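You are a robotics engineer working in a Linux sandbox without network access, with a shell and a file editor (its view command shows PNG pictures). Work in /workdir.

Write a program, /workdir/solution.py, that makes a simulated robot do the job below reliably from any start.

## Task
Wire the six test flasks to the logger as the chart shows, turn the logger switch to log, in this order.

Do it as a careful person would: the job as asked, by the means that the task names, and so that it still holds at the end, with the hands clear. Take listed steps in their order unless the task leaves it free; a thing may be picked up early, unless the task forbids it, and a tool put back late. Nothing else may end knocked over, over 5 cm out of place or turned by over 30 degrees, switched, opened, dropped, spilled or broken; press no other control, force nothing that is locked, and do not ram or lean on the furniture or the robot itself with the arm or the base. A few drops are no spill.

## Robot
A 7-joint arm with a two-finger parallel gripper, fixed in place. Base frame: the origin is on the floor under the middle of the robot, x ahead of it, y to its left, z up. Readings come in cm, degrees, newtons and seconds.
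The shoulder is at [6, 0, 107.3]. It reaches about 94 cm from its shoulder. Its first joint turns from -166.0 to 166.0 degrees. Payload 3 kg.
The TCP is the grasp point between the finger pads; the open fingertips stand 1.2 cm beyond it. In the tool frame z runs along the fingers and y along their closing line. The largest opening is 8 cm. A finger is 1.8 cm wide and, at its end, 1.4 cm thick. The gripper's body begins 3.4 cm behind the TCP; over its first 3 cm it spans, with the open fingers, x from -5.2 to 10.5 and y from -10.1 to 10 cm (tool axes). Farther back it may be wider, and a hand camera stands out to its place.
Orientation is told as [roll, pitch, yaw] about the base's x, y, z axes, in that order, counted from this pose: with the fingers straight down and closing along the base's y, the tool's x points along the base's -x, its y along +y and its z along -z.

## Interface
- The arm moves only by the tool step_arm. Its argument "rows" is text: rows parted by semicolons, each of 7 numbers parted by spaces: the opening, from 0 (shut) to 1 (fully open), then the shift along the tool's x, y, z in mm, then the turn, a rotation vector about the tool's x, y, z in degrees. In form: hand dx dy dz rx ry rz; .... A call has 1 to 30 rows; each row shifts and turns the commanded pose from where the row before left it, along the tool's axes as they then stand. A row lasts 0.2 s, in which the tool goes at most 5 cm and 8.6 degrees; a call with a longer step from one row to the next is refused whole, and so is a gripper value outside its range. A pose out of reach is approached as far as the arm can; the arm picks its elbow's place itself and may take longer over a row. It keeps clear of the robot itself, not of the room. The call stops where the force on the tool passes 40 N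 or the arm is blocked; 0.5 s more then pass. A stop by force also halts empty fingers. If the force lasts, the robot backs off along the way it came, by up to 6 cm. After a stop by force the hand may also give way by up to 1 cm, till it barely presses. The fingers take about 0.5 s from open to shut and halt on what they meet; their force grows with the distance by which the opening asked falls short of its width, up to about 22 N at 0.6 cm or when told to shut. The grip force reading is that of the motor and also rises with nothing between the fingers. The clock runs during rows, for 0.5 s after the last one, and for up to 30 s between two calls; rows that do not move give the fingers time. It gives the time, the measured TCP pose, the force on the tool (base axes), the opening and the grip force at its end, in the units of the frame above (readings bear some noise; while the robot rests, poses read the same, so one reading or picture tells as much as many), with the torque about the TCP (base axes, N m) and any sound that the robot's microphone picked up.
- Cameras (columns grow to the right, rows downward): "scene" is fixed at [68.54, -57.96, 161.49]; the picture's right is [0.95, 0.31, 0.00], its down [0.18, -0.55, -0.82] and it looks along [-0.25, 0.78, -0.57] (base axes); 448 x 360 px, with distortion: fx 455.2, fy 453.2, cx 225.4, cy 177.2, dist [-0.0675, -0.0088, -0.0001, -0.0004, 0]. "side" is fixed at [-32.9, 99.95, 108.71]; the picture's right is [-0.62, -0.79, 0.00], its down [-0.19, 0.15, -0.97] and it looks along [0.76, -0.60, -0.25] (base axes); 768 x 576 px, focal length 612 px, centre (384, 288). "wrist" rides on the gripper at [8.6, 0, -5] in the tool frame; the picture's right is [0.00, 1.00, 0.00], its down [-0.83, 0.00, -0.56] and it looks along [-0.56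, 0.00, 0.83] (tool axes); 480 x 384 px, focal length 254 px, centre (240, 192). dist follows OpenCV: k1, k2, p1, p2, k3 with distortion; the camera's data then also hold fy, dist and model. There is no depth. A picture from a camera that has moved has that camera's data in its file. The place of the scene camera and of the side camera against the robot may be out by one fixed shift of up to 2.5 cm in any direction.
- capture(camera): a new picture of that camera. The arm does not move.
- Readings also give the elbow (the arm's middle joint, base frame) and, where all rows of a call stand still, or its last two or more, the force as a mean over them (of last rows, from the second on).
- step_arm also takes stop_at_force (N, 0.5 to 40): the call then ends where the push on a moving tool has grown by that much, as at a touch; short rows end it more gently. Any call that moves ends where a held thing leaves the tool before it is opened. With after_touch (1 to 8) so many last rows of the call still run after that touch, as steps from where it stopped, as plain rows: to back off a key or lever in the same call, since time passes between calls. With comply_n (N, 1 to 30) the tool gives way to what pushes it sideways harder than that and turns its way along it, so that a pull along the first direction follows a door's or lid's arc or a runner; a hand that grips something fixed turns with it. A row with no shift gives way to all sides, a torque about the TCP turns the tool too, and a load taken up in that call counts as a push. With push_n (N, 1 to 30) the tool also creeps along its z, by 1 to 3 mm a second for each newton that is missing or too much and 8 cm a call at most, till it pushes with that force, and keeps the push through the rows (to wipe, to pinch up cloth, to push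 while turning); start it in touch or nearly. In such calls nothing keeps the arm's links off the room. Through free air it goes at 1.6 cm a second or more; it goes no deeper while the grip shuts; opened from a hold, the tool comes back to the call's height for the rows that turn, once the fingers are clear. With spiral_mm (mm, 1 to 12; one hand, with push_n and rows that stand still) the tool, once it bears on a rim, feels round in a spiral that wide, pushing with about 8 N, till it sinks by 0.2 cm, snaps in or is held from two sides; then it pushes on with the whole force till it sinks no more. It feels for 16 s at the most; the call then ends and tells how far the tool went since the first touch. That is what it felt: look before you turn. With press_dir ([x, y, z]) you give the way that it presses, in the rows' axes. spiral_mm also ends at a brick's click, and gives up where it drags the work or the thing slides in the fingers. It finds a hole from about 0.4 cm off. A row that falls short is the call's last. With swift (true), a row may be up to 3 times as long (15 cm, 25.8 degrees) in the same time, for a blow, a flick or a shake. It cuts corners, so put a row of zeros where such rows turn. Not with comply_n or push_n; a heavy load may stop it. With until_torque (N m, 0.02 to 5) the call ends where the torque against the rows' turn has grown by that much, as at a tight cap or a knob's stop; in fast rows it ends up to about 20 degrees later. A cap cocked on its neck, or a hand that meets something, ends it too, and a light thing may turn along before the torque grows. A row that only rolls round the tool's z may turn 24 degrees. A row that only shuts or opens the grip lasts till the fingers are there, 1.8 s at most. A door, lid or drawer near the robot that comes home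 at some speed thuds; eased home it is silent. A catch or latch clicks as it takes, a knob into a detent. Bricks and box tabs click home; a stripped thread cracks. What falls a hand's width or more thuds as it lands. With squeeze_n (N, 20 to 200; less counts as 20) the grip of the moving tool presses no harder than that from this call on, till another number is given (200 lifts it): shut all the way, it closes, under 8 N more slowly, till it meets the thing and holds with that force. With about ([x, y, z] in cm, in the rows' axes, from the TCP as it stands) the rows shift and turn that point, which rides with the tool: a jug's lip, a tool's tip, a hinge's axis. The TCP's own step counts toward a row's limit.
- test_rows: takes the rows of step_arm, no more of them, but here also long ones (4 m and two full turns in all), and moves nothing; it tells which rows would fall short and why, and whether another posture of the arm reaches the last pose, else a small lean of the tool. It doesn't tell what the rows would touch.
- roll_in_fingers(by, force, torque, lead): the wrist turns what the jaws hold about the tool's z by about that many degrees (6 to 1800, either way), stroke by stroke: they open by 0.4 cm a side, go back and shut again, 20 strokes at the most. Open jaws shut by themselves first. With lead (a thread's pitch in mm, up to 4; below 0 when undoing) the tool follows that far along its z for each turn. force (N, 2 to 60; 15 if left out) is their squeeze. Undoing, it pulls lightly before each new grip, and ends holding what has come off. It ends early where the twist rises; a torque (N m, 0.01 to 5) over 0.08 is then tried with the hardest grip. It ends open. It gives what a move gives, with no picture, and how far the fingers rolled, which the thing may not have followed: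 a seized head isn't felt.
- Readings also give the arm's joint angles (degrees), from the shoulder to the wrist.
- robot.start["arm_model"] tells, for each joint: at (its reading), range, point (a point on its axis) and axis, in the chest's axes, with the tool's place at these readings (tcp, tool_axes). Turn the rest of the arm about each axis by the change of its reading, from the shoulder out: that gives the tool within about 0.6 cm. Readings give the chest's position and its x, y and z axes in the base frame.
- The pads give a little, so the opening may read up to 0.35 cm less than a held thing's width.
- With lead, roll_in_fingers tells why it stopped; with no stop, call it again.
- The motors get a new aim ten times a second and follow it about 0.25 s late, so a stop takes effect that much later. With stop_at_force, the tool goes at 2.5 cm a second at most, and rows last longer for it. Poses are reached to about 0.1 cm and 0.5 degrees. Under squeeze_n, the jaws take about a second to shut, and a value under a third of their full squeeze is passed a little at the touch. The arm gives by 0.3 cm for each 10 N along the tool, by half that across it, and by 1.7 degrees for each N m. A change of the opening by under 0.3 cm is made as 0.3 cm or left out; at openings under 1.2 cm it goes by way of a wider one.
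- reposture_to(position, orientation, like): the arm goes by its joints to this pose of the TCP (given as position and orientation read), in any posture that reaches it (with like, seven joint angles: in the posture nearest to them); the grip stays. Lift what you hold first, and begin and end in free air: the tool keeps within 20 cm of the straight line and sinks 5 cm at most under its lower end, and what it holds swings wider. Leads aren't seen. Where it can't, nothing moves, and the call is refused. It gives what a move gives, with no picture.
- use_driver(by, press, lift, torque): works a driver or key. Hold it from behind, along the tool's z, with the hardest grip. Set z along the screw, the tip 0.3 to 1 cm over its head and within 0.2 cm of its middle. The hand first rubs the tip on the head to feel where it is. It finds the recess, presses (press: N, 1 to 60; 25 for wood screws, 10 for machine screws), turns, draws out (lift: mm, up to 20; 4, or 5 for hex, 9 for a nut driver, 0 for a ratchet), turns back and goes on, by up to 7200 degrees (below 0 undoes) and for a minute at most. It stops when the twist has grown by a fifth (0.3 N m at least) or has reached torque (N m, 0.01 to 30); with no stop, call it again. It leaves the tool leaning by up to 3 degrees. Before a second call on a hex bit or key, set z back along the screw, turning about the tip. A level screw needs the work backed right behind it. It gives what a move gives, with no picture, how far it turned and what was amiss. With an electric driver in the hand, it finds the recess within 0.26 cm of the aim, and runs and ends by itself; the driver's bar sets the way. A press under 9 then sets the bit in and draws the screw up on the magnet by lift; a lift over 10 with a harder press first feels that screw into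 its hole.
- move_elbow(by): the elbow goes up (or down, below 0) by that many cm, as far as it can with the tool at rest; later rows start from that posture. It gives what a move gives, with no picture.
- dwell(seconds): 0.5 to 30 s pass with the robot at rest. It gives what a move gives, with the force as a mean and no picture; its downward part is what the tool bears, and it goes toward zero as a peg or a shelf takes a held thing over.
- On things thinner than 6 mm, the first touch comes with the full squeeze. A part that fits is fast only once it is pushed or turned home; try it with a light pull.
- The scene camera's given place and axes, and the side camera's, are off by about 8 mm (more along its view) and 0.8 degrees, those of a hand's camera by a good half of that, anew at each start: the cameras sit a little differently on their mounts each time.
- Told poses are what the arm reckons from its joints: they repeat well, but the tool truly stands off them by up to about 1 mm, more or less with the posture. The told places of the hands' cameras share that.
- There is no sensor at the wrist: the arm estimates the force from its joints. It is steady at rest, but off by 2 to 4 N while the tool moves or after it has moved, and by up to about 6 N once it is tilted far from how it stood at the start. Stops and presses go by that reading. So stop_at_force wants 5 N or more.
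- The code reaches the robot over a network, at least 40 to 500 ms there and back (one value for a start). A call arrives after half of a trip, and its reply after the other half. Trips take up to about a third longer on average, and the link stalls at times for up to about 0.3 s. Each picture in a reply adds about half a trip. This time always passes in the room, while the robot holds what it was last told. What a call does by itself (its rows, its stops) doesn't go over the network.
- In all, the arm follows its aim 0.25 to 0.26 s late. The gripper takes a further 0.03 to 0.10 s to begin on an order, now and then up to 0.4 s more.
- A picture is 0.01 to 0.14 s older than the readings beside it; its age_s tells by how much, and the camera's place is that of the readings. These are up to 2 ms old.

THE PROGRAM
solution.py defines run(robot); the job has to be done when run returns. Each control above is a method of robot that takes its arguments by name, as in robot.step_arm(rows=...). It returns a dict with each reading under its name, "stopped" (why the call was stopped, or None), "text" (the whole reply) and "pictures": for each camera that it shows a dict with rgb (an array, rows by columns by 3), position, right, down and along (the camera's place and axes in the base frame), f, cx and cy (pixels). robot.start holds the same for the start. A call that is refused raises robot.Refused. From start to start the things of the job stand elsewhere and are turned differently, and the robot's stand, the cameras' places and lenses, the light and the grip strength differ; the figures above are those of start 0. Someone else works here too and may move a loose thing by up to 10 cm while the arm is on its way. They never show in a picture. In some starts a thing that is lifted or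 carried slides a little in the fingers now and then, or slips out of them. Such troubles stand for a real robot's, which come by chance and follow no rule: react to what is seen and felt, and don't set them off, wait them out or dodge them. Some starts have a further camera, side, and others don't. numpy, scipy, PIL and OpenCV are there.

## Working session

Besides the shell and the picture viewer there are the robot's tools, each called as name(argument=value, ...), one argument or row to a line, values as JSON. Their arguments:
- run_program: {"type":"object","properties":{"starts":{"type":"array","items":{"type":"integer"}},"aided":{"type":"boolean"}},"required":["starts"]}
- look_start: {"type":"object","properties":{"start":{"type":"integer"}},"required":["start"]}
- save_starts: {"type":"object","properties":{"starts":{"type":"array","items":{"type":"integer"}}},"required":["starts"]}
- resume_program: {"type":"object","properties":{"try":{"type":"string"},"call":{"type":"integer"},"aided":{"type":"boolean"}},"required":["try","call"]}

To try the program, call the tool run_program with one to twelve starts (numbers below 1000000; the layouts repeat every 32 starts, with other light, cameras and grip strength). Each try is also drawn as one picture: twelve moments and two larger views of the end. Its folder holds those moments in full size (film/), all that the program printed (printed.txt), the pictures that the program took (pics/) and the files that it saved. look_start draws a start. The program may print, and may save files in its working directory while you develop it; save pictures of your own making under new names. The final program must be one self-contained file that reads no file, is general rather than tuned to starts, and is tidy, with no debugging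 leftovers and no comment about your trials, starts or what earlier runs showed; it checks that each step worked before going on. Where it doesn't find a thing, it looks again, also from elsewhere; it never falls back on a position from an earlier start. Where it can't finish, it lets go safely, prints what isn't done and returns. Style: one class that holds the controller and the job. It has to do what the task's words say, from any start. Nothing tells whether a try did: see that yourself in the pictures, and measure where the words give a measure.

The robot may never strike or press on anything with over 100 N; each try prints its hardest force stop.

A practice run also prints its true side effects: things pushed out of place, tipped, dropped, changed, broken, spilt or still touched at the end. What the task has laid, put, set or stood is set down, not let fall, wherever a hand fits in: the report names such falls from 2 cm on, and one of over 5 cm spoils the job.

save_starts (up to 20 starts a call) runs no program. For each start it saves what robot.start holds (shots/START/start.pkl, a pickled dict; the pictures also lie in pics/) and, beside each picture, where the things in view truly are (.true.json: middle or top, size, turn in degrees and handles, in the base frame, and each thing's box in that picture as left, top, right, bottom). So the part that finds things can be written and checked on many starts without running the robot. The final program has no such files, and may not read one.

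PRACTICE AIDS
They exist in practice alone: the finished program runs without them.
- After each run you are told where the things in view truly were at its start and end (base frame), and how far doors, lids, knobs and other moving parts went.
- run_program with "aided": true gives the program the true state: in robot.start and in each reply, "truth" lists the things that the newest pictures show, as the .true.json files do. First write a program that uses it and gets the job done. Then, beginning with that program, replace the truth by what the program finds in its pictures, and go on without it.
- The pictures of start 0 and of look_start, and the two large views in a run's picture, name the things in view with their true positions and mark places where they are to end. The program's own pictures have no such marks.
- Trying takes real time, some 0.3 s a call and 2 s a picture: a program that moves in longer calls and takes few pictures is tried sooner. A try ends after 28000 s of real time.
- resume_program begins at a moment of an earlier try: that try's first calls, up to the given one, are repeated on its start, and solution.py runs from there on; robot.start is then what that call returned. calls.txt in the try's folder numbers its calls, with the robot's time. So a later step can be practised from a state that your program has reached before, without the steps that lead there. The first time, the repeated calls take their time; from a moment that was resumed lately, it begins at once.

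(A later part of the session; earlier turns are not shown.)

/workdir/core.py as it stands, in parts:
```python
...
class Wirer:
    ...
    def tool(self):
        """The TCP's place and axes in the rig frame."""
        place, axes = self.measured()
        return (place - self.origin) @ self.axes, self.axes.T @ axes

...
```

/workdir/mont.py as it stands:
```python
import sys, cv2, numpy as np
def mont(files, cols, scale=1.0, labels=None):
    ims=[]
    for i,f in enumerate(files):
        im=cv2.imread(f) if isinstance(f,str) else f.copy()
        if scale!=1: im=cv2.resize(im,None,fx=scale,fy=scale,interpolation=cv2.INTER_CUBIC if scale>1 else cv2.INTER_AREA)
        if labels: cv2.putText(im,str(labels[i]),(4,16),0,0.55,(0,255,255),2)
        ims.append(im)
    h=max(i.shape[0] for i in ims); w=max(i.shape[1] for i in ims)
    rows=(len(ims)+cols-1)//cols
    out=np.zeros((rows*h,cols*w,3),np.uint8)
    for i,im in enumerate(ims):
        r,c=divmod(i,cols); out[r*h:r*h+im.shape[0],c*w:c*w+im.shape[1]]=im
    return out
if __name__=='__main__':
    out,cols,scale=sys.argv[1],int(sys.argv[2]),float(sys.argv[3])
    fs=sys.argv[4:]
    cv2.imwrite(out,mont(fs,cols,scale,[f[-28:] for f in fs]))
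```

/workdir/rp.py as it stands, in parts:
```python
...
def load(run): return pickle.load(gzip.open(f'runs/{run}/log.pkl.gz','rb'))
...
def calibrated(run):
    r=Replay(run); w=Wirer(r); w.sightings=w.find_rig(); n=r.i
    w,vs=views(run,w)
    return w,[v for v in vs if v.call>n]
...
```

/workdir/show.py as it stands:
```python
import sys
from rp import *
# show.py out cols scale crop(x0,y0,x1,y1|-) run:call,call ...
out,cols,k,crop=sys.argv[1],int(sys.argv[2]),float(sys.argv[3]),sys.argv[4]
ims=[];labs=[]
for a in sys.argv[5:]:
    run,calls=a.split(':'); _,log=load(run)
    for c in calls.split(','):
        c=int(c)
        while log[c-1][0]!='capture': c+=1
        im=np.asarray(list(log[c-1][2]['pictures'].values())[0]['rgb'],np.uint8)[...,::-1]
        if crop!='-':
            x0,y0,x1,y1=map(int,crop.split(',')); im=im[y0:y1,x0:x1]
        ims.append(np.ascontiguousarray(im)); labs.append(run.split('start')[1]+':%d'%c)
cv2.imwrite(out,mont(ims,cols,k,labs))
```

run_program(
  starts=[160,161,162,163,164,165,166,167,168,170,171,173],
)

```text
start 160: the program ran to its end; ended at 403 s after 248 calls; force stops 0; side effects: none; picture: runs/024_start160/film.png
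truly, at the start (base frame, cm): red lead middle [13.0, 52.9, 71.7]; red plug middle [10.5, 76.7, 73.6], turned -48.0 degrees; red plug middle [36.7, 47.1, 73.6], turned -48.0 degrees; yellow lead middle [20.4, 59.5, 73.2]; yellow plug middle [16.4, 78.3, 73.6], turned -42.0 degrees; yellow plug middle [39.2, 57.2, 73.6], turned -40.0 degrees; green lead middle [21.9, 57.3, 73.5]; green plug middle [14.0, 69.5, 73.7], turned -19.0 degrees; green plug middle [35.6, 60.7, 73.6], turned -21.0 degrees; blue lead middle [54.4, 26.9, 73.3]; blue plug middle [68.5, 28.4, 73.6], turned -31.0 degrees; blue plug middle [49.0, 40.0, 73.6], turned -31.0 degrees; white lead middle [51.8, 27.6, 73.2]; white plug middle [70.8, 24.3, 73.6], turned -46.0 degrees; white plug middle [49.2, 46.7, 73.6], turned -46.0 degrees; orange lead middle [48.2, 27.6, 73.2]
truly, at the end (base frame, cm): red lead middle [22.2, 61.2, 77.2]; red plug middle [22.2, 81.6, 87.9], turned -46.0 degrees; red plug middle [44.1, 59.7, 77.0], turned -45.0 degrees; yellow lead middle [30.3, 59.2, 78.2]; yellow plug middle [28.2, 75.6, 88.0], turned -45.0 degrees; yellow plug middle [47.0, 56.8, 77.0], turned -45.0 degrees; green lead middle [30.7, 60.7, 79.2]; green plug middle [34.2, 69.6, 88.0], turned -45.0 degrees; green plug middle [41.3, 62.5, 77.0], turned -45.0 degrees; blue lead middle [53.8, 37.7, 79.2]; blue plug middle [62.5, 41.3, 88.0], turned -45.0 degrees; blue plug middle [55.4, 48.4, 77.0], turned -45.0 degrees; white lead middle [52.9, 37.4, 77.5]; white plug middle [68.5, 35.3, 88.0], turned -45.0 degrees; white plug middle [49.8, 54.0, 77.0], turned -45.0 degrees; orange lead middle [55.4, 30.6, 76.2]
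All six flasks are wired and the logger is switched to LOG.

start 161: the program ran to its end; ended at 525 s after 279 calls; force stops 0; side effects: none; picture: runs/024_start161/film.png
truly, at the start (base frame, cm): red lead middle [36.9, 24.9, 72.1]; red plug middle [52.6, 43.3, 73.6], turned -95.0 degrees; red plug middle [49.2, 3.9, 73.6], turned -95.0 degrees; yellow lead middle [46.9, 25.3, 73.3]; yellow plug middle [58.4, 38.3, 73.6], turned -102.0 degrees; yellow plug middle [58.1, 7.6, 73.6], turned -106.0 degrees; green lead middle [46.0, 23.2, 73.4]; green plug middle [55.1, 33.3, 73.6], turned -96.0 degrees; green plug middle [54.1, 11.7, 73.7], turned -93.0 degrees; blue lead middle [46.3, -24.1, 73.4]; blue plug middle [57.4, -33.0, 73.6], turned -75.0 degrees; blue plug middle [51.8, -11.1, 73.7], turned -76.0 degrees; white lead middle [46.4, -22.0, 73.3]; white plug middle [55.8, -38.9, 73.6], turned -103.0 degrees; white plug middle [59.9, -8.2, 73.6], turned -96.0 degrees; orange lead middle [38.1, -25.4, 72.8]
truly, at the end (base frame, cm): red lead middle [49.4, 22.8, 76.8]; red plug middle [63.4, 37.0, 88.0], turned -90.0 degrees; red plug middle [63.4, 6.0, 77.0], turned -90.0 degrees; yellow lead middle [52.8, 16.8, 79.2]; yellow plug middle [63.4, 28.5, 88.0], turned -90.0 degrees; yellow plug middle [63.4, 2.0, 77.0], turned -90.0 degrees; green lead middle [54.4, 15.9, 79.5]; green plug middle [63.4, 20.0, 88.0], turned -90.0 degrees; green plug middle [63.4, 10.0, 77.0], turned -90.0 degrees; blue lead middle [54.0, -15.9, 80.2]; blue plug middle [63.4, -20.0, 88.0], turned -90.0 degrees; blue plug middle [63.4, -10.0, 77.0], turned -90.0 degrees; white lead middle [53.5, -16.2, 77.4]; white plug middle [63.4, -28.5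, 88.0], turned -90.0 degrees; white plug middle [63.4, -2.0, 77.0], turned -90.0 degrees; orange lead middle [49.0, -23.2, 77.3]
All six flasks are wired and the logger is switched to LOG.

start 162: the program ran to its end; ended at 425 s after 256 calls; force stops 0; side effects: none; picture: runs/024_start162/film.png
truly, at the start (base frame, cm): red lead middle [36.9, 32.8, 72.0]; red plug middle [52.0, 51.5, 73.6], turned -93.0 degrees; red plug middle [49.7, 12.1, 73.6], turned -94.0 degrees; yellow lead middle [40.2, 29.9, 73.2]; yellow plug middle [47.5, 47.7, 73.6], turned -76.0 degrees; yellow plug middle [54.9, 17.5, 73.6], turned -76.0 degrees; green lead middle [49.2, 34.5, 73.3]; green plug middle [56.9, 46.4, 73.6], turned -86.0 degrees; green plug middle [58.4, 23.7, 73.6], turned -86.0 degrees; blue lead middle [48.5, -12.4, 73.3]; blue plug middle [55.0, -25.0, 73.6], turned -100.0 degrees; blue plug middle [58.7, -2.6, 73.7], turned -100.0 degrees; white lead middle [39.1, -12.2, 73.2]; white plug middle [47.7, -29.4, 73.6], turned -100.0 degrees; white plug middle [52.9, 1.2, 73.6], turned -100.0 degrees; orange lead middle [57.1, -18.2, 73.2]
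truly, at the end (base frame, cm): red lead middle [56.0, 29.9, 79.5]; red plug middle [63.4, 47.0, 88.0], turned -90.0 degrees; red plug middle [63.4, 16.0, 77.0], turned -90.0 degrees; yellow lead middle [52.9, 26.3, 77.9]; yellow plug middle [63.4, 38.6, 88.0], turned -91.0 degrees; yellow plug middle [63.4, 12.0, 77.0], turned -90.0 degrees; green lead middle [54.0, 25.9, 80.2]; green plug middle [63.4, 30.0, 88.0], turned -90.0 degrees; green plug middle [63.4, 20.0, 77.0], turned -90.0 degrees; blue lead middle [54.6, -6.5, 79.3]; blue plug middle [63.4, -10.0, 88.0], turned -90.0 degrees; blue plug middle [63.4, 0.0, 77.0], turned -90.0 degrees; white lead middle [53.5, -5.6, 77.7]; white plug middle [63.4, -18.5, 88.0], turned -90.0 degrees; white plug middle [63.4, 8.0, 77.0], turned -90.0 degrees; orange lead middle [53.5, -17.2, 79.0]
All six flasks are wired and the logger is switched to LOG.

start 163: the program ran to its end; ended at 435 s after 269 calls; force stops 0; side effects: none; picture: runs/024_start163/film.png
truly, at the start (base frame, cm): red lead middle [37.9, 29.9, 72.9]; red plug middle [49.1, 51.5, 73.6], turned -82.0 degrees; red plug middle [54.7, 12.4, 73.6], turned -82.0 degrees; yellow lead middle [45.3, 33.7, 73.2]; yellow plug middle [58.2, 48.0, 73.6], turned -96.0 degrees; yellow plug middle [55.0, 17.1, 73.6], turned -96.0 degrees; green lead middle [47.2, 34.2, 73.3]; green plug middle [57.3, 44.1, 73.6], turned -99.0 degrees; green plug middle [53.7, 21.7, 73.6], turned -99.0 degrees; blue lead middle [46.8, -13.9, 73.3]; blue plug middle [54.7, -25.4, 73.6], turned -90.0 degrees; blue plug middle [55.9, -2.6, 73.6], turned -90.0 degrees; white lead middle [47.0, -13.7, 73.2]; white plug middle [57.9, -29.4, 73.6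], turned -92.0 degrees; white plug middle [58.9, 1.4, 73.6], turned -89.0 degrees; orange lead middle [38.7, -16.6, 73.1]
truly, at the end (base frame, cm): red lead middle [49.0, 31.9, 77.3]; red plug middle [63.4, 47.0, 88.0], turned -90.0 degrees; red plug middle [63.4, 16.0, 77.0], turned -90.0 degrees; yellow lead middle [52.7, 26.0, 78.2]; yellow plug middle [63.4, 38.5, 88.0], turned -90.0 degrees; yellow plug middle [63.4, 12.0, 77.0], turned -90.0 degrees; green lead middle [54.0, 25.8, 80.2]; green plug middle [63.4, 30.0, 88.0], turned -90.0 degrees; green plug middle [63.4, 20.0, 77.0], turned -90.0 degrees; blue lead middle [54.6, -6.2, 79.3]; blue plug middle [63.4, -10.0, 88.0], turned -90.0 degrees; blue plug middle [63.4, 0.0, 77.0], turned -90.0 degrees; white lead middle [53.6, -6.2, 77.9]; white plug middle [63.4, -18.5, 88.0], turned -90.0 degrees; white plug middle [63.4, 8.0, 77.0], turned -90.0 degrees; orange lead middle [49.7, -9.4, 77.1]
All six flasks are wired and the logger is switched to LOG.

start 164: the program ran to its end; ended at 430 s after 267 calls; force stops 0; side effects: none; picture: runs/024_start164/film.png
truly, at the start (base frame, cm): red lead middle [16.7, 53.2, 73.2]; red plug middle [11.3, 77.0, 73.6], turned -42.0 degrees; red plug middle [40.9, 50.7, 73.6], turned -42.0 degrees; yellow lead middle [19.3, 59.3, 73.3]; yellow plug middle [16.7, 77.9, 73.6], turned -46.0 degrees; yellow plug middle [38.5, 55.8, 73.6], turned -48.0 degrees; green lead middle [18.0, 61.3, 73.4]; green plug middle [20.8, 74.8, 73.6], turned -66.0 degrees; green plug middle [30.7, 55.3, 73.7], turned -64.0 degrees; blue lead middle [52.3, 26.7, 73.3]; blue plug middle [66.3, 24.2, 73.6], turned -47.0 degrees; blue plug middle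 [50.8, 40.7, 73.6], turned -47.0 degrees; white lead middle [50.8, 27.7, 73.2]; white plug middle [68.8, 21.0, 73.6], turned -56.0 degrees; white plug middle [51.6, 46.8, 73.6], turned -56.0 degrees; orange lead middle [51.2, 27.0, 73.2]
truly, at the end (base frame, cm): red lead middle [22.8, 60.6, 77.3]; red plug middle [22.2, 81.6, 88.0], turned -45.0 degrees; red plug middle [44.1, 59.7, 77.0], turned -45.0 degrees; yellow lead middle [28.7, 60.0, 79.2]; yellow plug middle [28.2, 75.6, 88.0], turned -45.0 degrees; yellow plug middle [46.9, 56.8, 77.0], turned -45.0 degrees; green lead middle [30.9, 60.3, 79.5]; green plug middle [34.2, 69.6, 88.0], turned -45.0 degrees; green plug middle [41.3, 62.5, 77.0], turned -45.0 degrees; blue lead middle [53.6, 37.7, 79.3]; blue plug middle [62.5, 41.3, 88.0], turned -45.0 degrees; blue plug middle [55.4, 48.4, 77.0], turned -45.0 degrees; white lead middle [52.6, 37.1, 77.9]; white plug middle [68.5, 35.3, 88.0], turned -45.0 degrees; white plug middle [49.8, 54.0, 77.0], turned -45.0 degrees; orange lead middle [53.8, 29.5, 77.3]
All six flasks are wired and the logger is switched to LOG.

start 165: the program ran to its end; ended at 565 s after 351 calls; force stops 1, the hardest at 54 N; side effects: none; picture: runs/024_start165/film.png
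truly, at the start (base frame, cm): red lead middle [16.9, 58.0, 73.4]; red plug middle [14.7, 82.6, 73.6], turned -49.0 degrees; red plug middle [40.1, 52.5, 73.6], turned -50.0 degrees; yellow lead middle [20.5, 52.0, 73.2]; yellow plug middle [22.4, 71.1, 73.6], turned -59.0 degrees; yellow plug middle [38.4, 44.5, 73.6], turned -62.0 degrees; green lead middle [17.1, 55.0, 73.5]; green plug middle [15.1, 69.5, 73.6], turned -42.0 degrees; green plug middle [30.5, 52.8, 73.6], turned -42.0 degrees; blue lead middle [48.2, 24.5, 73.5]; blue plug middle [62.0, 21.9, 73.7], turned -47.0 degrees; blue plug middle [46.8, 38.8, 73.7], turned -46.0 degrees; white lead middle [50.9, 29.2, 73.2]; white plug middle [69.5, 24.1, 73.6], turned -52.0 degrees; white plug middle [50.2, 48.4, 73.6], turned -52.0 degrees; orange lead middle [49.2, 25.7, 73.3]
truly, at the end (base frame, cm): red lead middle [22.8, 63.1, 77.8]; red plug middle [22.2, 81.6, 88.0], turned -46.0 degrees; red plug middle [44.1, 59.7, 77.0], turned -45.0 degrees; yellow lead middle [29.0, 59.3, 78.1]; yellow plug middle [28.2, 75.6, 88.0], turned -45.0 degrees; yellow plug middle [47.0, 56.9, 77.0], turned -45.0 degrees; green lead middle [30.5, 60.0, 80.2]; green plug middle [34.2, 69.6, 88.0], turned -45.0 degrees; green plug middle [41.3, 62.5, 77.0], turned -45.0 degrees; blue lead middle [57.3, 40.4, 84.6]; blue plug middle [62.5, 41.3, 88.0], turned 135.0 degrees; blue plug middle [55.4, 48.3, 77.0], turned -45.0 degrees; white lead middle [54.0, 37.1, 76.7]; white plug middle [68.5, 35.2, 88.0], turned -45.0 degrees; white plug middle [49.8, 54.0, 77.0], turned -45.0 degrees; orange lead middle [58.7, 33.6, 83.2]
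All six flasks are wired and the logger is switched to LOG.

start 166: the program ran to its end; ended at 544 s after 269 calls; force stops 0; side effects: none; picture: runs/024_start166/film.png
truly, at the start (base frame, cm): red lead middle [-0.2, 55.9, 73.2]; red plug middle [-2.4, 80.1, 73.6], turned -49.0 degrees; red plug middle [23.5, 50.3, 73.6], turned -49.0 degrees; yellow lead middle [2.5, 57.3, 73.2]; yellow plug middle [1.2, 76.5, 73.6], turned -50.0 degrees; yellow plug middle [21.2, 52.7, 73.6], turned -50.0 degrees; green lead middle [11.5, 59.1, 73.3]; green plug middle [4.4, 71.3, 73.6], turned -23.0 degrees; green plug middle [25.3, 62.4, 73.6], turned -23.0 degrees; blue lead middle [27.3, 28.7, 73.5]; blue plug middle [41.3, 28.6, 73.6], turned -36.0 degrees; blue plug middle [23.1, 42.6, 73.6], turned -34.0 degrees; white lead middle [34.5, 23.8, 73.3]; white plug middle [51.4, 18.9, 73.6], turned -44.0 degrees; white plug middle [33.8, 44.2, 73.6], turned -48.0 degrees; orange lead middle [36.4, 23.3, 73.3]
truly, at the end (base frame, cm): red lead middle [7.6, 61.7, 77.3]; red plug middle [8.1, 81.6, 88.0], turned -45.0 degrees; red plug middle [30.0, 59.7, 77.0], turned -45.0 degrees; yellow lead middle [15.3, 59.2, 78.2]; yellow plug middle [14.1, 75.6, 88.0], turned -45.0 degrees; yellow plug middle [32.8, 56.9, 77.0], turned -45.0 degrees; green lead middle [16.4, 60.0, 80.3]; green plug middle [20.1, 69.6, 88.0], turned -45.0 degrees; green plug middle [27.2, 62.5, 77.0], turned -45.0 degrees; blue lead middle [38.8, 37.5, 80.3]; blue plug middle [48.4, 41.3, 88.0], turned -45.0 degrees; blue plug middle [41.3, 48.4, 77.0], turned -45.0 degrees; white lead middle [38.2, 36.1, 77.9]; white plug middle [54.4, 35.3, 88.0], turned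 -45.0 degrees; white plug middle [35.6, 54.0, 77.0], turned -45.0 degrees; orange lead middle [41.2, 30.5, 77.8]
All six flasks are wired and the logger is switched to LOG.

start 167: the program ran to its end; ended at 571 s after 299 calls; force stops 0; side effects: none; picture: runs/024_start167/film.png
truly, at the start (base frame, cm): red lead middle [39.3, 31.5, 73.2]; red plug middle [49.7, 50.5, 73.6], turned -82.0 degrees; red plug middle [55.3, 11.4, 73.6], turned -82.0 degrees; yellow lead middle [46.8, 33.4, 73.2]; yellow plug middle [57.4, 49.3, 73.6], turned -86.0 degrees; yellow plug middle [58.5, 18.3, 73.6], turned -88.0 degrees; green lead middle [43.7, 32.7, 73.4]; green plug middle [53.9, 42.0, 73.6], turned -105.0 degrees; green plug middle [49.8, 19.4, 73.7], turned -105.0 degrees; blue lead middle [50.9, -11.0, 73.3]; blue plug middle [56.3, -24.1, 73.6], turned -104.0 degrees; blue plug middle [61.8, -2.0, 73.6], turned -104.0 degrees; white lead middle [45.5, -12.7, 73.2]; white plug middle [56.9, -28.3, 73.6], turned -90.0 degrees; white plug middle [56.9, 2.8, 73.6], turned -90.0 degrees; orange lead middle [34.0, -10.3, 70.2]
truly, at the end (base frame, cm): red lead middle [50.1, 33.1, 76.9]; red plug middle [63.4, 47.0, 88.0], turned -90.0 degrees; red plug middle [63.4, 16.0, 77.0], turned -90.0 degrees; yellow lead middle [52.6, 26.1, 78.3]; yellow plug middle [63.4, 38.5, 88.0], turned -90.0 degrees; yellow plug middle [63.4, 12.0, 77.0], turned -90.0 degrees; green lead middle [54.0, 25.8, 80.3]; green plug middle [63.4, 30.0, 88.0], turned -90.0 degrees; green plug middle [63.4, 20.0, 77.0], turned -90.0 degrees; blue lead middle [54.1, -5.9, 80.1]; blue plug middle [63.4, -10.0, 88.0], turned -90.0 degrees; blue plug middle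 [63.4, 0.0, 77.0], turned -90.0 degrees; white lead middle [52.7, -6.2, 78.2]; white plug middle [63.4, -18.5, 88.0], turned -90.0 degrees; white plug middle [63.4, 8.0, 77.0], turned -90.0 degrees; orange lead middle [48.9, -11.8, 77.3]
All six flasks are wired and the logger is switched to LOG.

start 168: the program ran to its end; ended at 506 s after 244 calls; force stops 0; side effects: none; picture: runs/024_start168/film.png
truly, at the start (base frame, cm): red lead middle [13.1, 45.8, 73.3]; red plug middle [8.6, 69.8, 73.6], turned -39.0 degrees; red plug middle [36.6, 41.9, 73.6], turned -44.0 degrees; yellow lead middle [15.4, 37.7, 73.2]; yellow plug middle [14.9, 57.0, 73.7], turned -53.0 degrees; yellow plug middle [34.0, 32.5, 73.6], turned -52.0 degrees; green lead middle [21.6, 52.1, 73.3]; green plug middle [19.9, 63.4, 73.6], turned -43.0 degrees; green plug middle [36.6, 48.0, 73.6], turned -43.0 degrees; blue lead middle [50.0, 14.3, 73.5]; blue plug middle [63.3, 16.7, 73.6], turned -24.0 degrees; blue plug middle [44.4, 27.5, 73.7], turned -27.0 degrees; white lead middle [47.8, 19.7, 73.2]; white plug middle [66.1, 13.3, 73.6], turned -58.0 degrees; white plug middle [48.7, 39.0, 73.6], turned -56.0 degrees; orange lead middle [44.0, 9.8, 72.7]
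truly, at the end (base frame, cm): red lead middle [19.2, 50.2, 77.2]; red plug middle [18.7, 71.0, 88.0], turned -45.0 degrees; red plug middle [40.6, 49.1, 77.0], turned -45.0 degrees; yellow lead middle [25.9, 48.9, 77.9]; yellow plug middle [24.7, 65.0, 88.0], turned -45.0 degrees; yellow plug middle [43.4, 46.2, 77.0], turned -45.0 degrees; green lead middle [25.8, 52.5, 80.7]; green plug middle [30.7, 59.0, 88.0], turned -45.0 degrees; green plug middle [37.8, 51.9, 77.0], turned -45.0 degrees; blue lead middle [50.0, 27.0, 79.5]; blue plug middle [59.0, 30.7, 88.0], turned -45.0 degrees; blue plug middle [51.9, 37.8, 77.0], turned -45.0 degrees; white lead middle [49.0, 26.3, 78.3]; white plug middle [65.0, 24.7, 88.0], turned -45.0 degrees; white plug middle [46.2, 43.4, 77.0], turned -45.0 degrees; orange lead middle [51.8, 19.0, 76.5]
All six flasks are wired and the logger is switched to LOG.

start 170: the program ran to its end; ended at 480 s after 279 calls; force stops 0; side effects: none; picture: runs/024_start170/film.png
truly, at the start (base frame, cm): red lead middle [0.7, 50.8, 73.2]; red plug middle [0.7, 75.1, 73.6], turned -54.0 degrees; red plug middle [23.8, 43.1, 73.6], turned -54.0 degrees; yellow lead middle [5.3, 51.8, 73.3]; yellow plug middle [2.0, 71.3, 73.6], turned -40.0 degrees; yellow plug middle [24.5, 48.9, 73.6], turned -49.0 degrees; green lead middle [5.5, 50.4, 73.4]; green plug middle [1.9, 64.2, 73.6], turned -36.0 degrees; green plug middle [19.6, 50.1, 73.6], turned -38.0 degrees; blue lead middle [32.3, 22.9, 73.5]; blue plug middle [46.2, 16.6, 73.7], turned -72.0 degrees; blue plug middle [34.4, 35.4, 73.6], turned -72.0 degrees; white lead middle [36.8, 19.4, 73.2]; white plug middle [55.2, 17.0, 73.6], turned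 -38.0 degrees; white plug middle [33.0, 38.2, 73.6], turned -45.0 degrees; orange lead middle [29.6, 17.4, 72.9]
truly, at the end (base frame, cm): red lead middle [7.5, 54.9, 77.3]; red plug middle [8.0, 74.5, 88.0], turned -45.0 degrees; red plug middle [30.0, 52.6, 77.0], turned -45.0 degrees; yellow lead middle [14.8, 53.0, 78.6]; yellow plug middle [14.1, 68.5, 88.0], turned -45.0 degrees; yellow plug middle [32.8, 49.8, 77.0], turned -45.0 degrees; green lead middle [16.9, 52.8, 79.6]; green plug middle [20.1, 62.5, 88.0], turned -45.0 degrees; green plug middle [27.2, 55.4, 77.0], turned -45.0 degrees; blue lead middle [39.2, 30.5, 79.7]; blue plug middle [48.4, 34.2, 88.0], turned -45.0 degrees; blue plug middle [41.3, 41.3, 77.0], turned -45.0 degrees; white lead middle [38.0, 29.8, 78.7]; white plug middle [54.4, 28.2, 88.0], turned -45.0 degrees; white plug middle [35.6, 47.0, 77.0], turned -45.0 degrees; orange lead middle [39.2, 23.5, 77.0]
All six flasks are wired and the logger is switched to LOG.

start 171: the program ran to its end; ended at 408 s after 242 calls; force stops 0; side effects: none; picture: runs/024_start171/film.png
truly, at the start (base frame, cm): red lead middle [7.2, 52.0, 73.1]; red plug middle [9.3, 76.2, 73.6], turned -58.0 degrees; red plug middle [29.5, 42.3, 73.6], turned -61.0 degrees; yellow lead middle [13.5, 48.2, 73.3]; yellow plug middle [6.1, 66.0, 73.6], turned -28.0 degrees; yellow plug middle [32.5, 50.1, 73.6], turned -30.0 degrees; green lead middle [16.9, 57.4, 73.3]; green plug middle [16.2, 71.5, 73.6], turned -50.0 degrees; green plug middle [30.7, 54.0, 73.6], turned -50.0 degrees; blue lead middle [47.0, 24.1, 73.4]; blue plug middle [60.0, 17.9, 73.7], turned -67.0 degrees; blue plug middle [49.4, 37.9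, 73.6], turned -62.0 degrees; white lead middle [48.6, 22.7, 73.4]; white plug middle [68.0, 20.0, 73.6], turned -48.0 degrees; white plug middle [46.2, 41.7, 73.6], turned -40.0 degrees; orange lead middle [40.2, 21.2, 73.0]
truly, at the end (base frame, cm): red lead middle [18.8, 60.0, 77.2]; red plug middle [18.7, 78.1, 88.0], turned -45.0 degrees; red plug middle [40.6, 56.1, 77.0], turned -45.0 degrees; yellow lead middle [25.6, 55.5, 78.0]; yellow plug middle [24.7, 72.0, 88.0], turned -45.0 degrees; yellow plug middle [43.4, 53.3, 77.0], turned -45.0 degrees; green lead middle [27.0, 56.5, 80.2]; green plug middle [30.7, 66.0, 88.0], turned -45.0 degrees; green plug middle [37.8, 59.0, 77.0], turned -45.0 degrees; blue lead middle [49.5, 34.5, 79.5]; blue plug middle [59.0, 37.7, 88.0], turned -45.0 degrees; blue plug middle [51.9, 44.8, 77.0], turned -45.0 degrees; white lead middle [49.4, 32.7, 78.5]; white plug middle [65.0, 31.7, 88.0], turned -45.0 degrees; white plug middle [46.2, 50.5, 77.0], turned -45.0 degrees; orange lead middle [50.0, 26.2, 77.3]
All six flasks are wired and the logger is switched to LOG.

start 173: the program ran to its end; ended at 447 s after 247 calls; force stops 0; side effects: none; picture: runs/024_start173/film.png
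truly, at the start (base frame, cm): red lead middle [-0.9, 53.5, 73.2]; red plug middle [-3.1, 77.7, 73.6], turned -49.0 degrees; red plug middle [22.8, 47.8, 73.6], turned -49.0 degrees; yellow lead middle [-2.6, 44.8, 72.4]; yellow plug middle [1.3, 63.8, 73.7], turned -62.0 degrees; yellow plug middle [14.0, 35.4, 73.6], turned -66.0 degrees; green lead middle [2.8, 58.1, 73.3]; green plug middle [0.1, 72.1, 73.6], turned -43.0 degrees; green plug middle [16.8, 56.7, 73.6], turned -43.0 degrees; blue lead middle [32.7, 23.7, 73.3]; blue plug middle [46.7, 21.3, 73.6], turned -46.0 degrees; blue plug middle [31.0, 37.8, 73.6], turned -46.0 degrees; white lead middle [30.6, 19.9, 73.3]; white plug middle [50.2, 18.4, 73.6], turned -42.0 degrees; white plug middle [26.4, 37.9, 73.7], turned -45.0 degrees; orange lead middle [29.2, 23.3, 73.3]
truly, at the end (base frame, cm): red lead middle [4.1, 58.0, 77.2]; red plug middle [4.5, 78.1, 88.0], turned -45.0 degrees; red plug middle [26.4, 56.1, 77.0], turned -45.0 degrees; yellow lead middle [12.5, 57.4, 77.6]; yellow plug middle [10.5, 72.1, 88.0], turned -45.0 degrees; yellow plug middle [29.3, 53.3, 77.0], turned -45.0 degrees; green lead middle [13.1, 56.9, 79.4]; green plug middle [16.5, 66.0, 88.0], turned -45.0 degrees; green plug middle [23.6, 59.0, 77.0], turned -45.0 degrees; blue lead middle [35.3, 34.0, 80.2]; blue plug middle [44.8, 37.8, 88.0], turned -45.0 degrees; blue plug middle [37.8, 44.8, 77.0], turned -45.0 degrees; white lead middle [34.8, 32.3, 78.1]; white plug middle [50.8, 31.7, 88.0], turned -45.0 degrees; white plug middle [32.1, 50.5, 77.0], turned -45.0 degrees; orange lead middle [35.6, 29.0, 77.8]
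All six flasks are wired and the logger is switched to LOG.
```

```bash
cd /workdir && cp solution.py good_024_dev.py && python3 summ.py 024 12 | cut -c1-150; awk '/flask B|flask A/{p=1} p' runs/024_start165/dbg.txt | grep -E '^survey|^--|TOW|PARK|SNAG|BAD|UNSEEN|STEREO|stop #.*limit|LOST|ASKEW|DRAW|RESEAT|EMPTY|RESULT|held [0-9]' | cut -c1-130 | sed 's/  */ /g' | tail -32
```

```text
024_start160 ['RESULT [] tries 12 moves 1'] ok
     @19 blue 6 t0: DRAW 25
     PARK orange: DRAW 58
     @81 yellow 3 t0: DRAW 87
     @130 yellow B t0: DRAW 136
     @147 green C t0: DRAW 153
     @164 red A t0: HARDER [0.09 0.04 0.03] [-0.3, -2.0, 2.6] snap
024_start161 ['RESULT [] tries 12 moves 4'] ok
     @62 red 2 t0: DRAW 68
     @119 orange 5 t0: DRAW 125
     @197 yellow B t0 cost 0.63
024_start162 ['RESULT [] tries 12 moves 2'] ok
     @177 white E t0: DRAW 183
024_start163 ['RESULT [] tries 13 moves 2'] ok
     @52 white 4 t0: BAD GRIP 2.44 1.54
     @52 STEREO 64 white [-6.04 -8.64 0.72 0.27 0.02 0. ] 0.8
     @185 red A t0: DRAW 191
024_start164 ['RESULT [] tries 12 moves 3'] ok
     PARK orange: DRAW 25
024_start165 ['RESULT [] tries 14 moves 6'] ok
     @19 blue 6 t0: DRAW 25
     @36 green 1 t0: DRAW 42
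     @53 red 2 t0: DRAW 59
     @233 STEREO 239 blue [ -6.81 -32.1 1.2 -34.67 -39.5 0. ] 0.54
     @233 blue D t0: hover 242 None None
     @233 STEREO 248 blue [ -3.98 -31.41 0.8 -20.5 -28.35 0. ] 0.71
     @233 blue D t1: [stop #254] 1: F at 54 N (the
     @233 blue D t1: BAD GRIP 0.23 0.76
     @233 STEREO 262 blue None None
     @264 STEREO 270 blue None None
     TOW blue: BAD GRIP 1.62 0.52
     @272 STEREO 284 blue [ -1.49 -29.69 1.57 -13.42 -8.74 0. ] 0.64
024_start166 ['RESULT [] tries 12 moves 3'] ok
024_start167 ['RESULT [] tries 13 moves 4'] ok
     @19 white 4 t0: SPIRAL [-0.41 -0.05 0.16] [-0.8, 0.7, -0.6] None
     @19 white 4 t0: HARDER [ 0.12 -0.07 -0.02] [-27.1, 0.3, 6.6] snap
     @66 orange 5 t0: hover 69 None None
     @66 orange 5 t0: BAD GRIP 1.72 -0.05
     @66 STEREO 80 orange [-20.11 -4.78 0.88 3.71 3.61 0. ] 0.66
     PARK green: DRAW 88
     @198 yellow B t0: DRAW 204
     @215 red A t0: DRAW 221
024_start168 ['RESULT [] tries 12 moves 1'] ok
     @35 red 2 t0: DRAW 41
     @95 orange 5 t0: DRAW 101
     @144 red A t0: DRAW 150
024_start170 ['RESULT [] tries 12 moves 3'] ok
     PARK blue: BAD GRIP 2.22 0.87
     @35 STEREO 47 blue [-10.67 -9.17 0.51 -28.71 4.2 0. ] 0.77
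     TOW blue: BAD GRIP 0.0 0.25
     @128 STEREO 142 blue [ -7.29 -8.1 0.54 -23.04 -3.34 0. ] 0.79
     @145 blue 6 t0: DRAW 151
     @179 yellow B t0: DRAW 185
024_start171 ['RESULT [] tries 12 moves 1'] ok
     @176 blue D t0 cost 0.56
024_start173 ['RESULT [] tries 12 moves 1'] ok
     @51 red 2 t0: DRAW 57
     @85 yellow 3 t0: DRAW 91
     @163 red A t0: DRAW 169
 PARK white [ -8.8 -36.94 -12.82] [-16. -37.] 0.0 0.06 
survey 201 or(-8.3,-41.6,-6)0.79 bl(-15.4,-32.8,-34)0.73 wh(-13.7,-38.8,-20)0.83
-- white flask E try 0 {'tilt': 12.0, 'ahead': -0.5, 'aside': 0.0, 'opening': 2.4, 'flipped': 0.0, 'cost': 0.21}
 held 210 [-0.05 0.13 -0.02 0.12] 1.22 [ 4. 34. 25. 106. -18. 32. -6.]
survey 217 or(-8.1,-41.5,-11)0.78
-- orange flask F try 0 {'tilt': 12.0, 'ahead': -0.5, 'aside': 0.0, 'opening': 2.4, 'flipped': 0.0, 'cost': 0.07}
 held 226 [ 0.1 0.13 -0.03 1.92] 1.22 [ 0. 38. 24. 98. -15. 36. -16.]
survey 233 
 STEREO 239 blue [ -6.81 -32.1 1.2 -34.67 -39.5 0. ] 0.54
-- blue flask D try 0 {'tilt': 64.0, 'ahead': -0.5, 'aside': 0.0, 'opening': 3.0, 'flipped': 0.0}
 STEREO 248 blue [ -3.98 -31.41 0.8 -20.5 -28.35 0. ] 0.71
-- blue flask D try 1 {'tilt': 64.0, 'ahead': -0.5, 'aside': 0.0, 'opening': 3.0, 'flipped': 0.0}
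 [stop #254] stopped in row 1: the force on the tool passed its limit at 54 N (the 
 BAD GRIP 0.23 0.76
 STEREO 262 blue None None
survey 264 
 STEREO 270 blue None None
survey 272 bl(-1.1,-30.7,-19)0.57
 TOW blue [ -1.06 -30.72 -19.39] [-10. -29.] [ -8.15 -29.22 -30.39] 7.6 1.02 4.02
 BAD GRIP 1.62 0.52
 STEREO 284 blue [ -1.49 -29.69 1.57 -13.42 -8.74 0. ] 0.64
survey 286 
 STEREO 292 blue [ -1.6 -29.76 1.78 -12.88 -15.82 0. ] 0.62
survey 294 bl(-1.0,-30.6,-23)0.57
 TOW blue [ -1.01 -30.62 -22.54] [-10. -31.] [-11.49 -26.75 -38.04] 11.6 1.67 4.02
 SNAGGED [-16.07 -30.1 3.05] [0.7, 3.4, 0.9]
survey 306 bl(-5.2,-24.5,33)0.73
 TOW blue [ -5.22 -24.47 32.56] [-21. -25.] [ -9.68 -27.77 25.06] 5.6 0.41 1.63
survey 317 bl(-15.2,-18.5,-20)0.61
-- blue flask D try 2 {'tilt': 12.0, 'ahead': -0.9, 'aside': 0.0, 'opening': 2.4, 'flipped': 0.0, 'cost': 0.31}
 held 326 [-0.07 0.13 -0.15 -2.25] 1.22 [ 20. 28. 15. 112. -11. 29. -3.]
RESULT [] tries 14 moves 6
```

```bash
cd /workdir && python3 show.py m.png 4 0.75 0,0,480,330 024_start165:189,201,217,233,242,246,251,272 && python3 - <<'EOF'
from rp import *
_,log=load('024_start165'); w,_=calibrated('024_start165')
for i in range(250,256):
    n,k,r=log[i]
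    if n!='capture': w.reading=r; print(i+1,w.tool()[0].round(2),np.round(r['force']@w.axes,1),np.rint(r['joint angles']),r['grip_width'],(r['stopped'] or '')[:200])
EOF
grep -E '^survey (1[5-9].|2[01].) ' -A4 runs/024_start165/dbg.txt | grep -E 'survey|pinned|PARK|^--' | cut -c1-100 | tail -14
```

```text
252 [ -5.89 -30.62   4.79] [-0.8 -0.4  2.5] [ 33.  47.  -9. 114. -14. -17.  20.] 2.96 
253 [ -4.09 -31.35   1.97] [-1.9  0.9  4.8] [ 32.  53.  -8. 107. -15. -16.  20.] 2.96 
254 [ -4.16 -31.38   2.63] [-1.4  0.6  5.1] [ 32.  52.  -9. 108. -14. -17.  20.] 0.23 stopped in row 1: the force on the tool passed its limit at 54 N (the readings are from after the stop); the commanded pose is now the measured one
255 [ -4.12 -31.4    2.61] [-2.5  0.4  7.4] [ 32.  52.  -9. 108. -14. -17.  20.] 0.23 
256 [ -4.16 -31.41   2.58] [ 0.8 -0.6  2.2] [ 32.  52.  -9. 108. -14. -17.  20.] 3.02 
    orange grip 0.04 pinned 0.04 harm 2.51 white delay 0.27 #v
    blue grip 0.31 pinned 0.57 harm 1.20 white delay 0.25 #v
    white grip 0.00 pinned 0.25 harm 1.50 blue delay 0.23 #v
  PARK white [ -8.8  -36.94 -12.82] [-16. -37.] 0.0 0.06 
--
survey 201 or(-8.3,-41.6,-6)0.79 bl(-15.4,-32.8,-34)0.73 wh(-13.7,-38.8,-20)0.83
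    orange grip 0.01 pinned 0.11 harm 2.35 white delay 0.27 #v
    blue grip 0.14 pinned 0.41 harm 0.98 white delay 0.25 #v
    white grip 0.21 pinned 0.28 harm 0.57 blue delay 0.28 #v
-- white flask E try 0 {'tilt': 12.0, 'ahead': -0.5, 'aside': 0.0, 'opening': 2.4, 'flipped': 0.0, '
--
survey 217 or(-8.1,-41.5,-11)0.78
    orange grip 0.07 pinned 0.00 harm 0.00 None delay 0.27 #v
-- orange flask F try 0 {'tilt': 12.0, 'ahead': -0.5, 'aside': 0.0, 'opening': 2.4, 'flipped': 0.0, 
```

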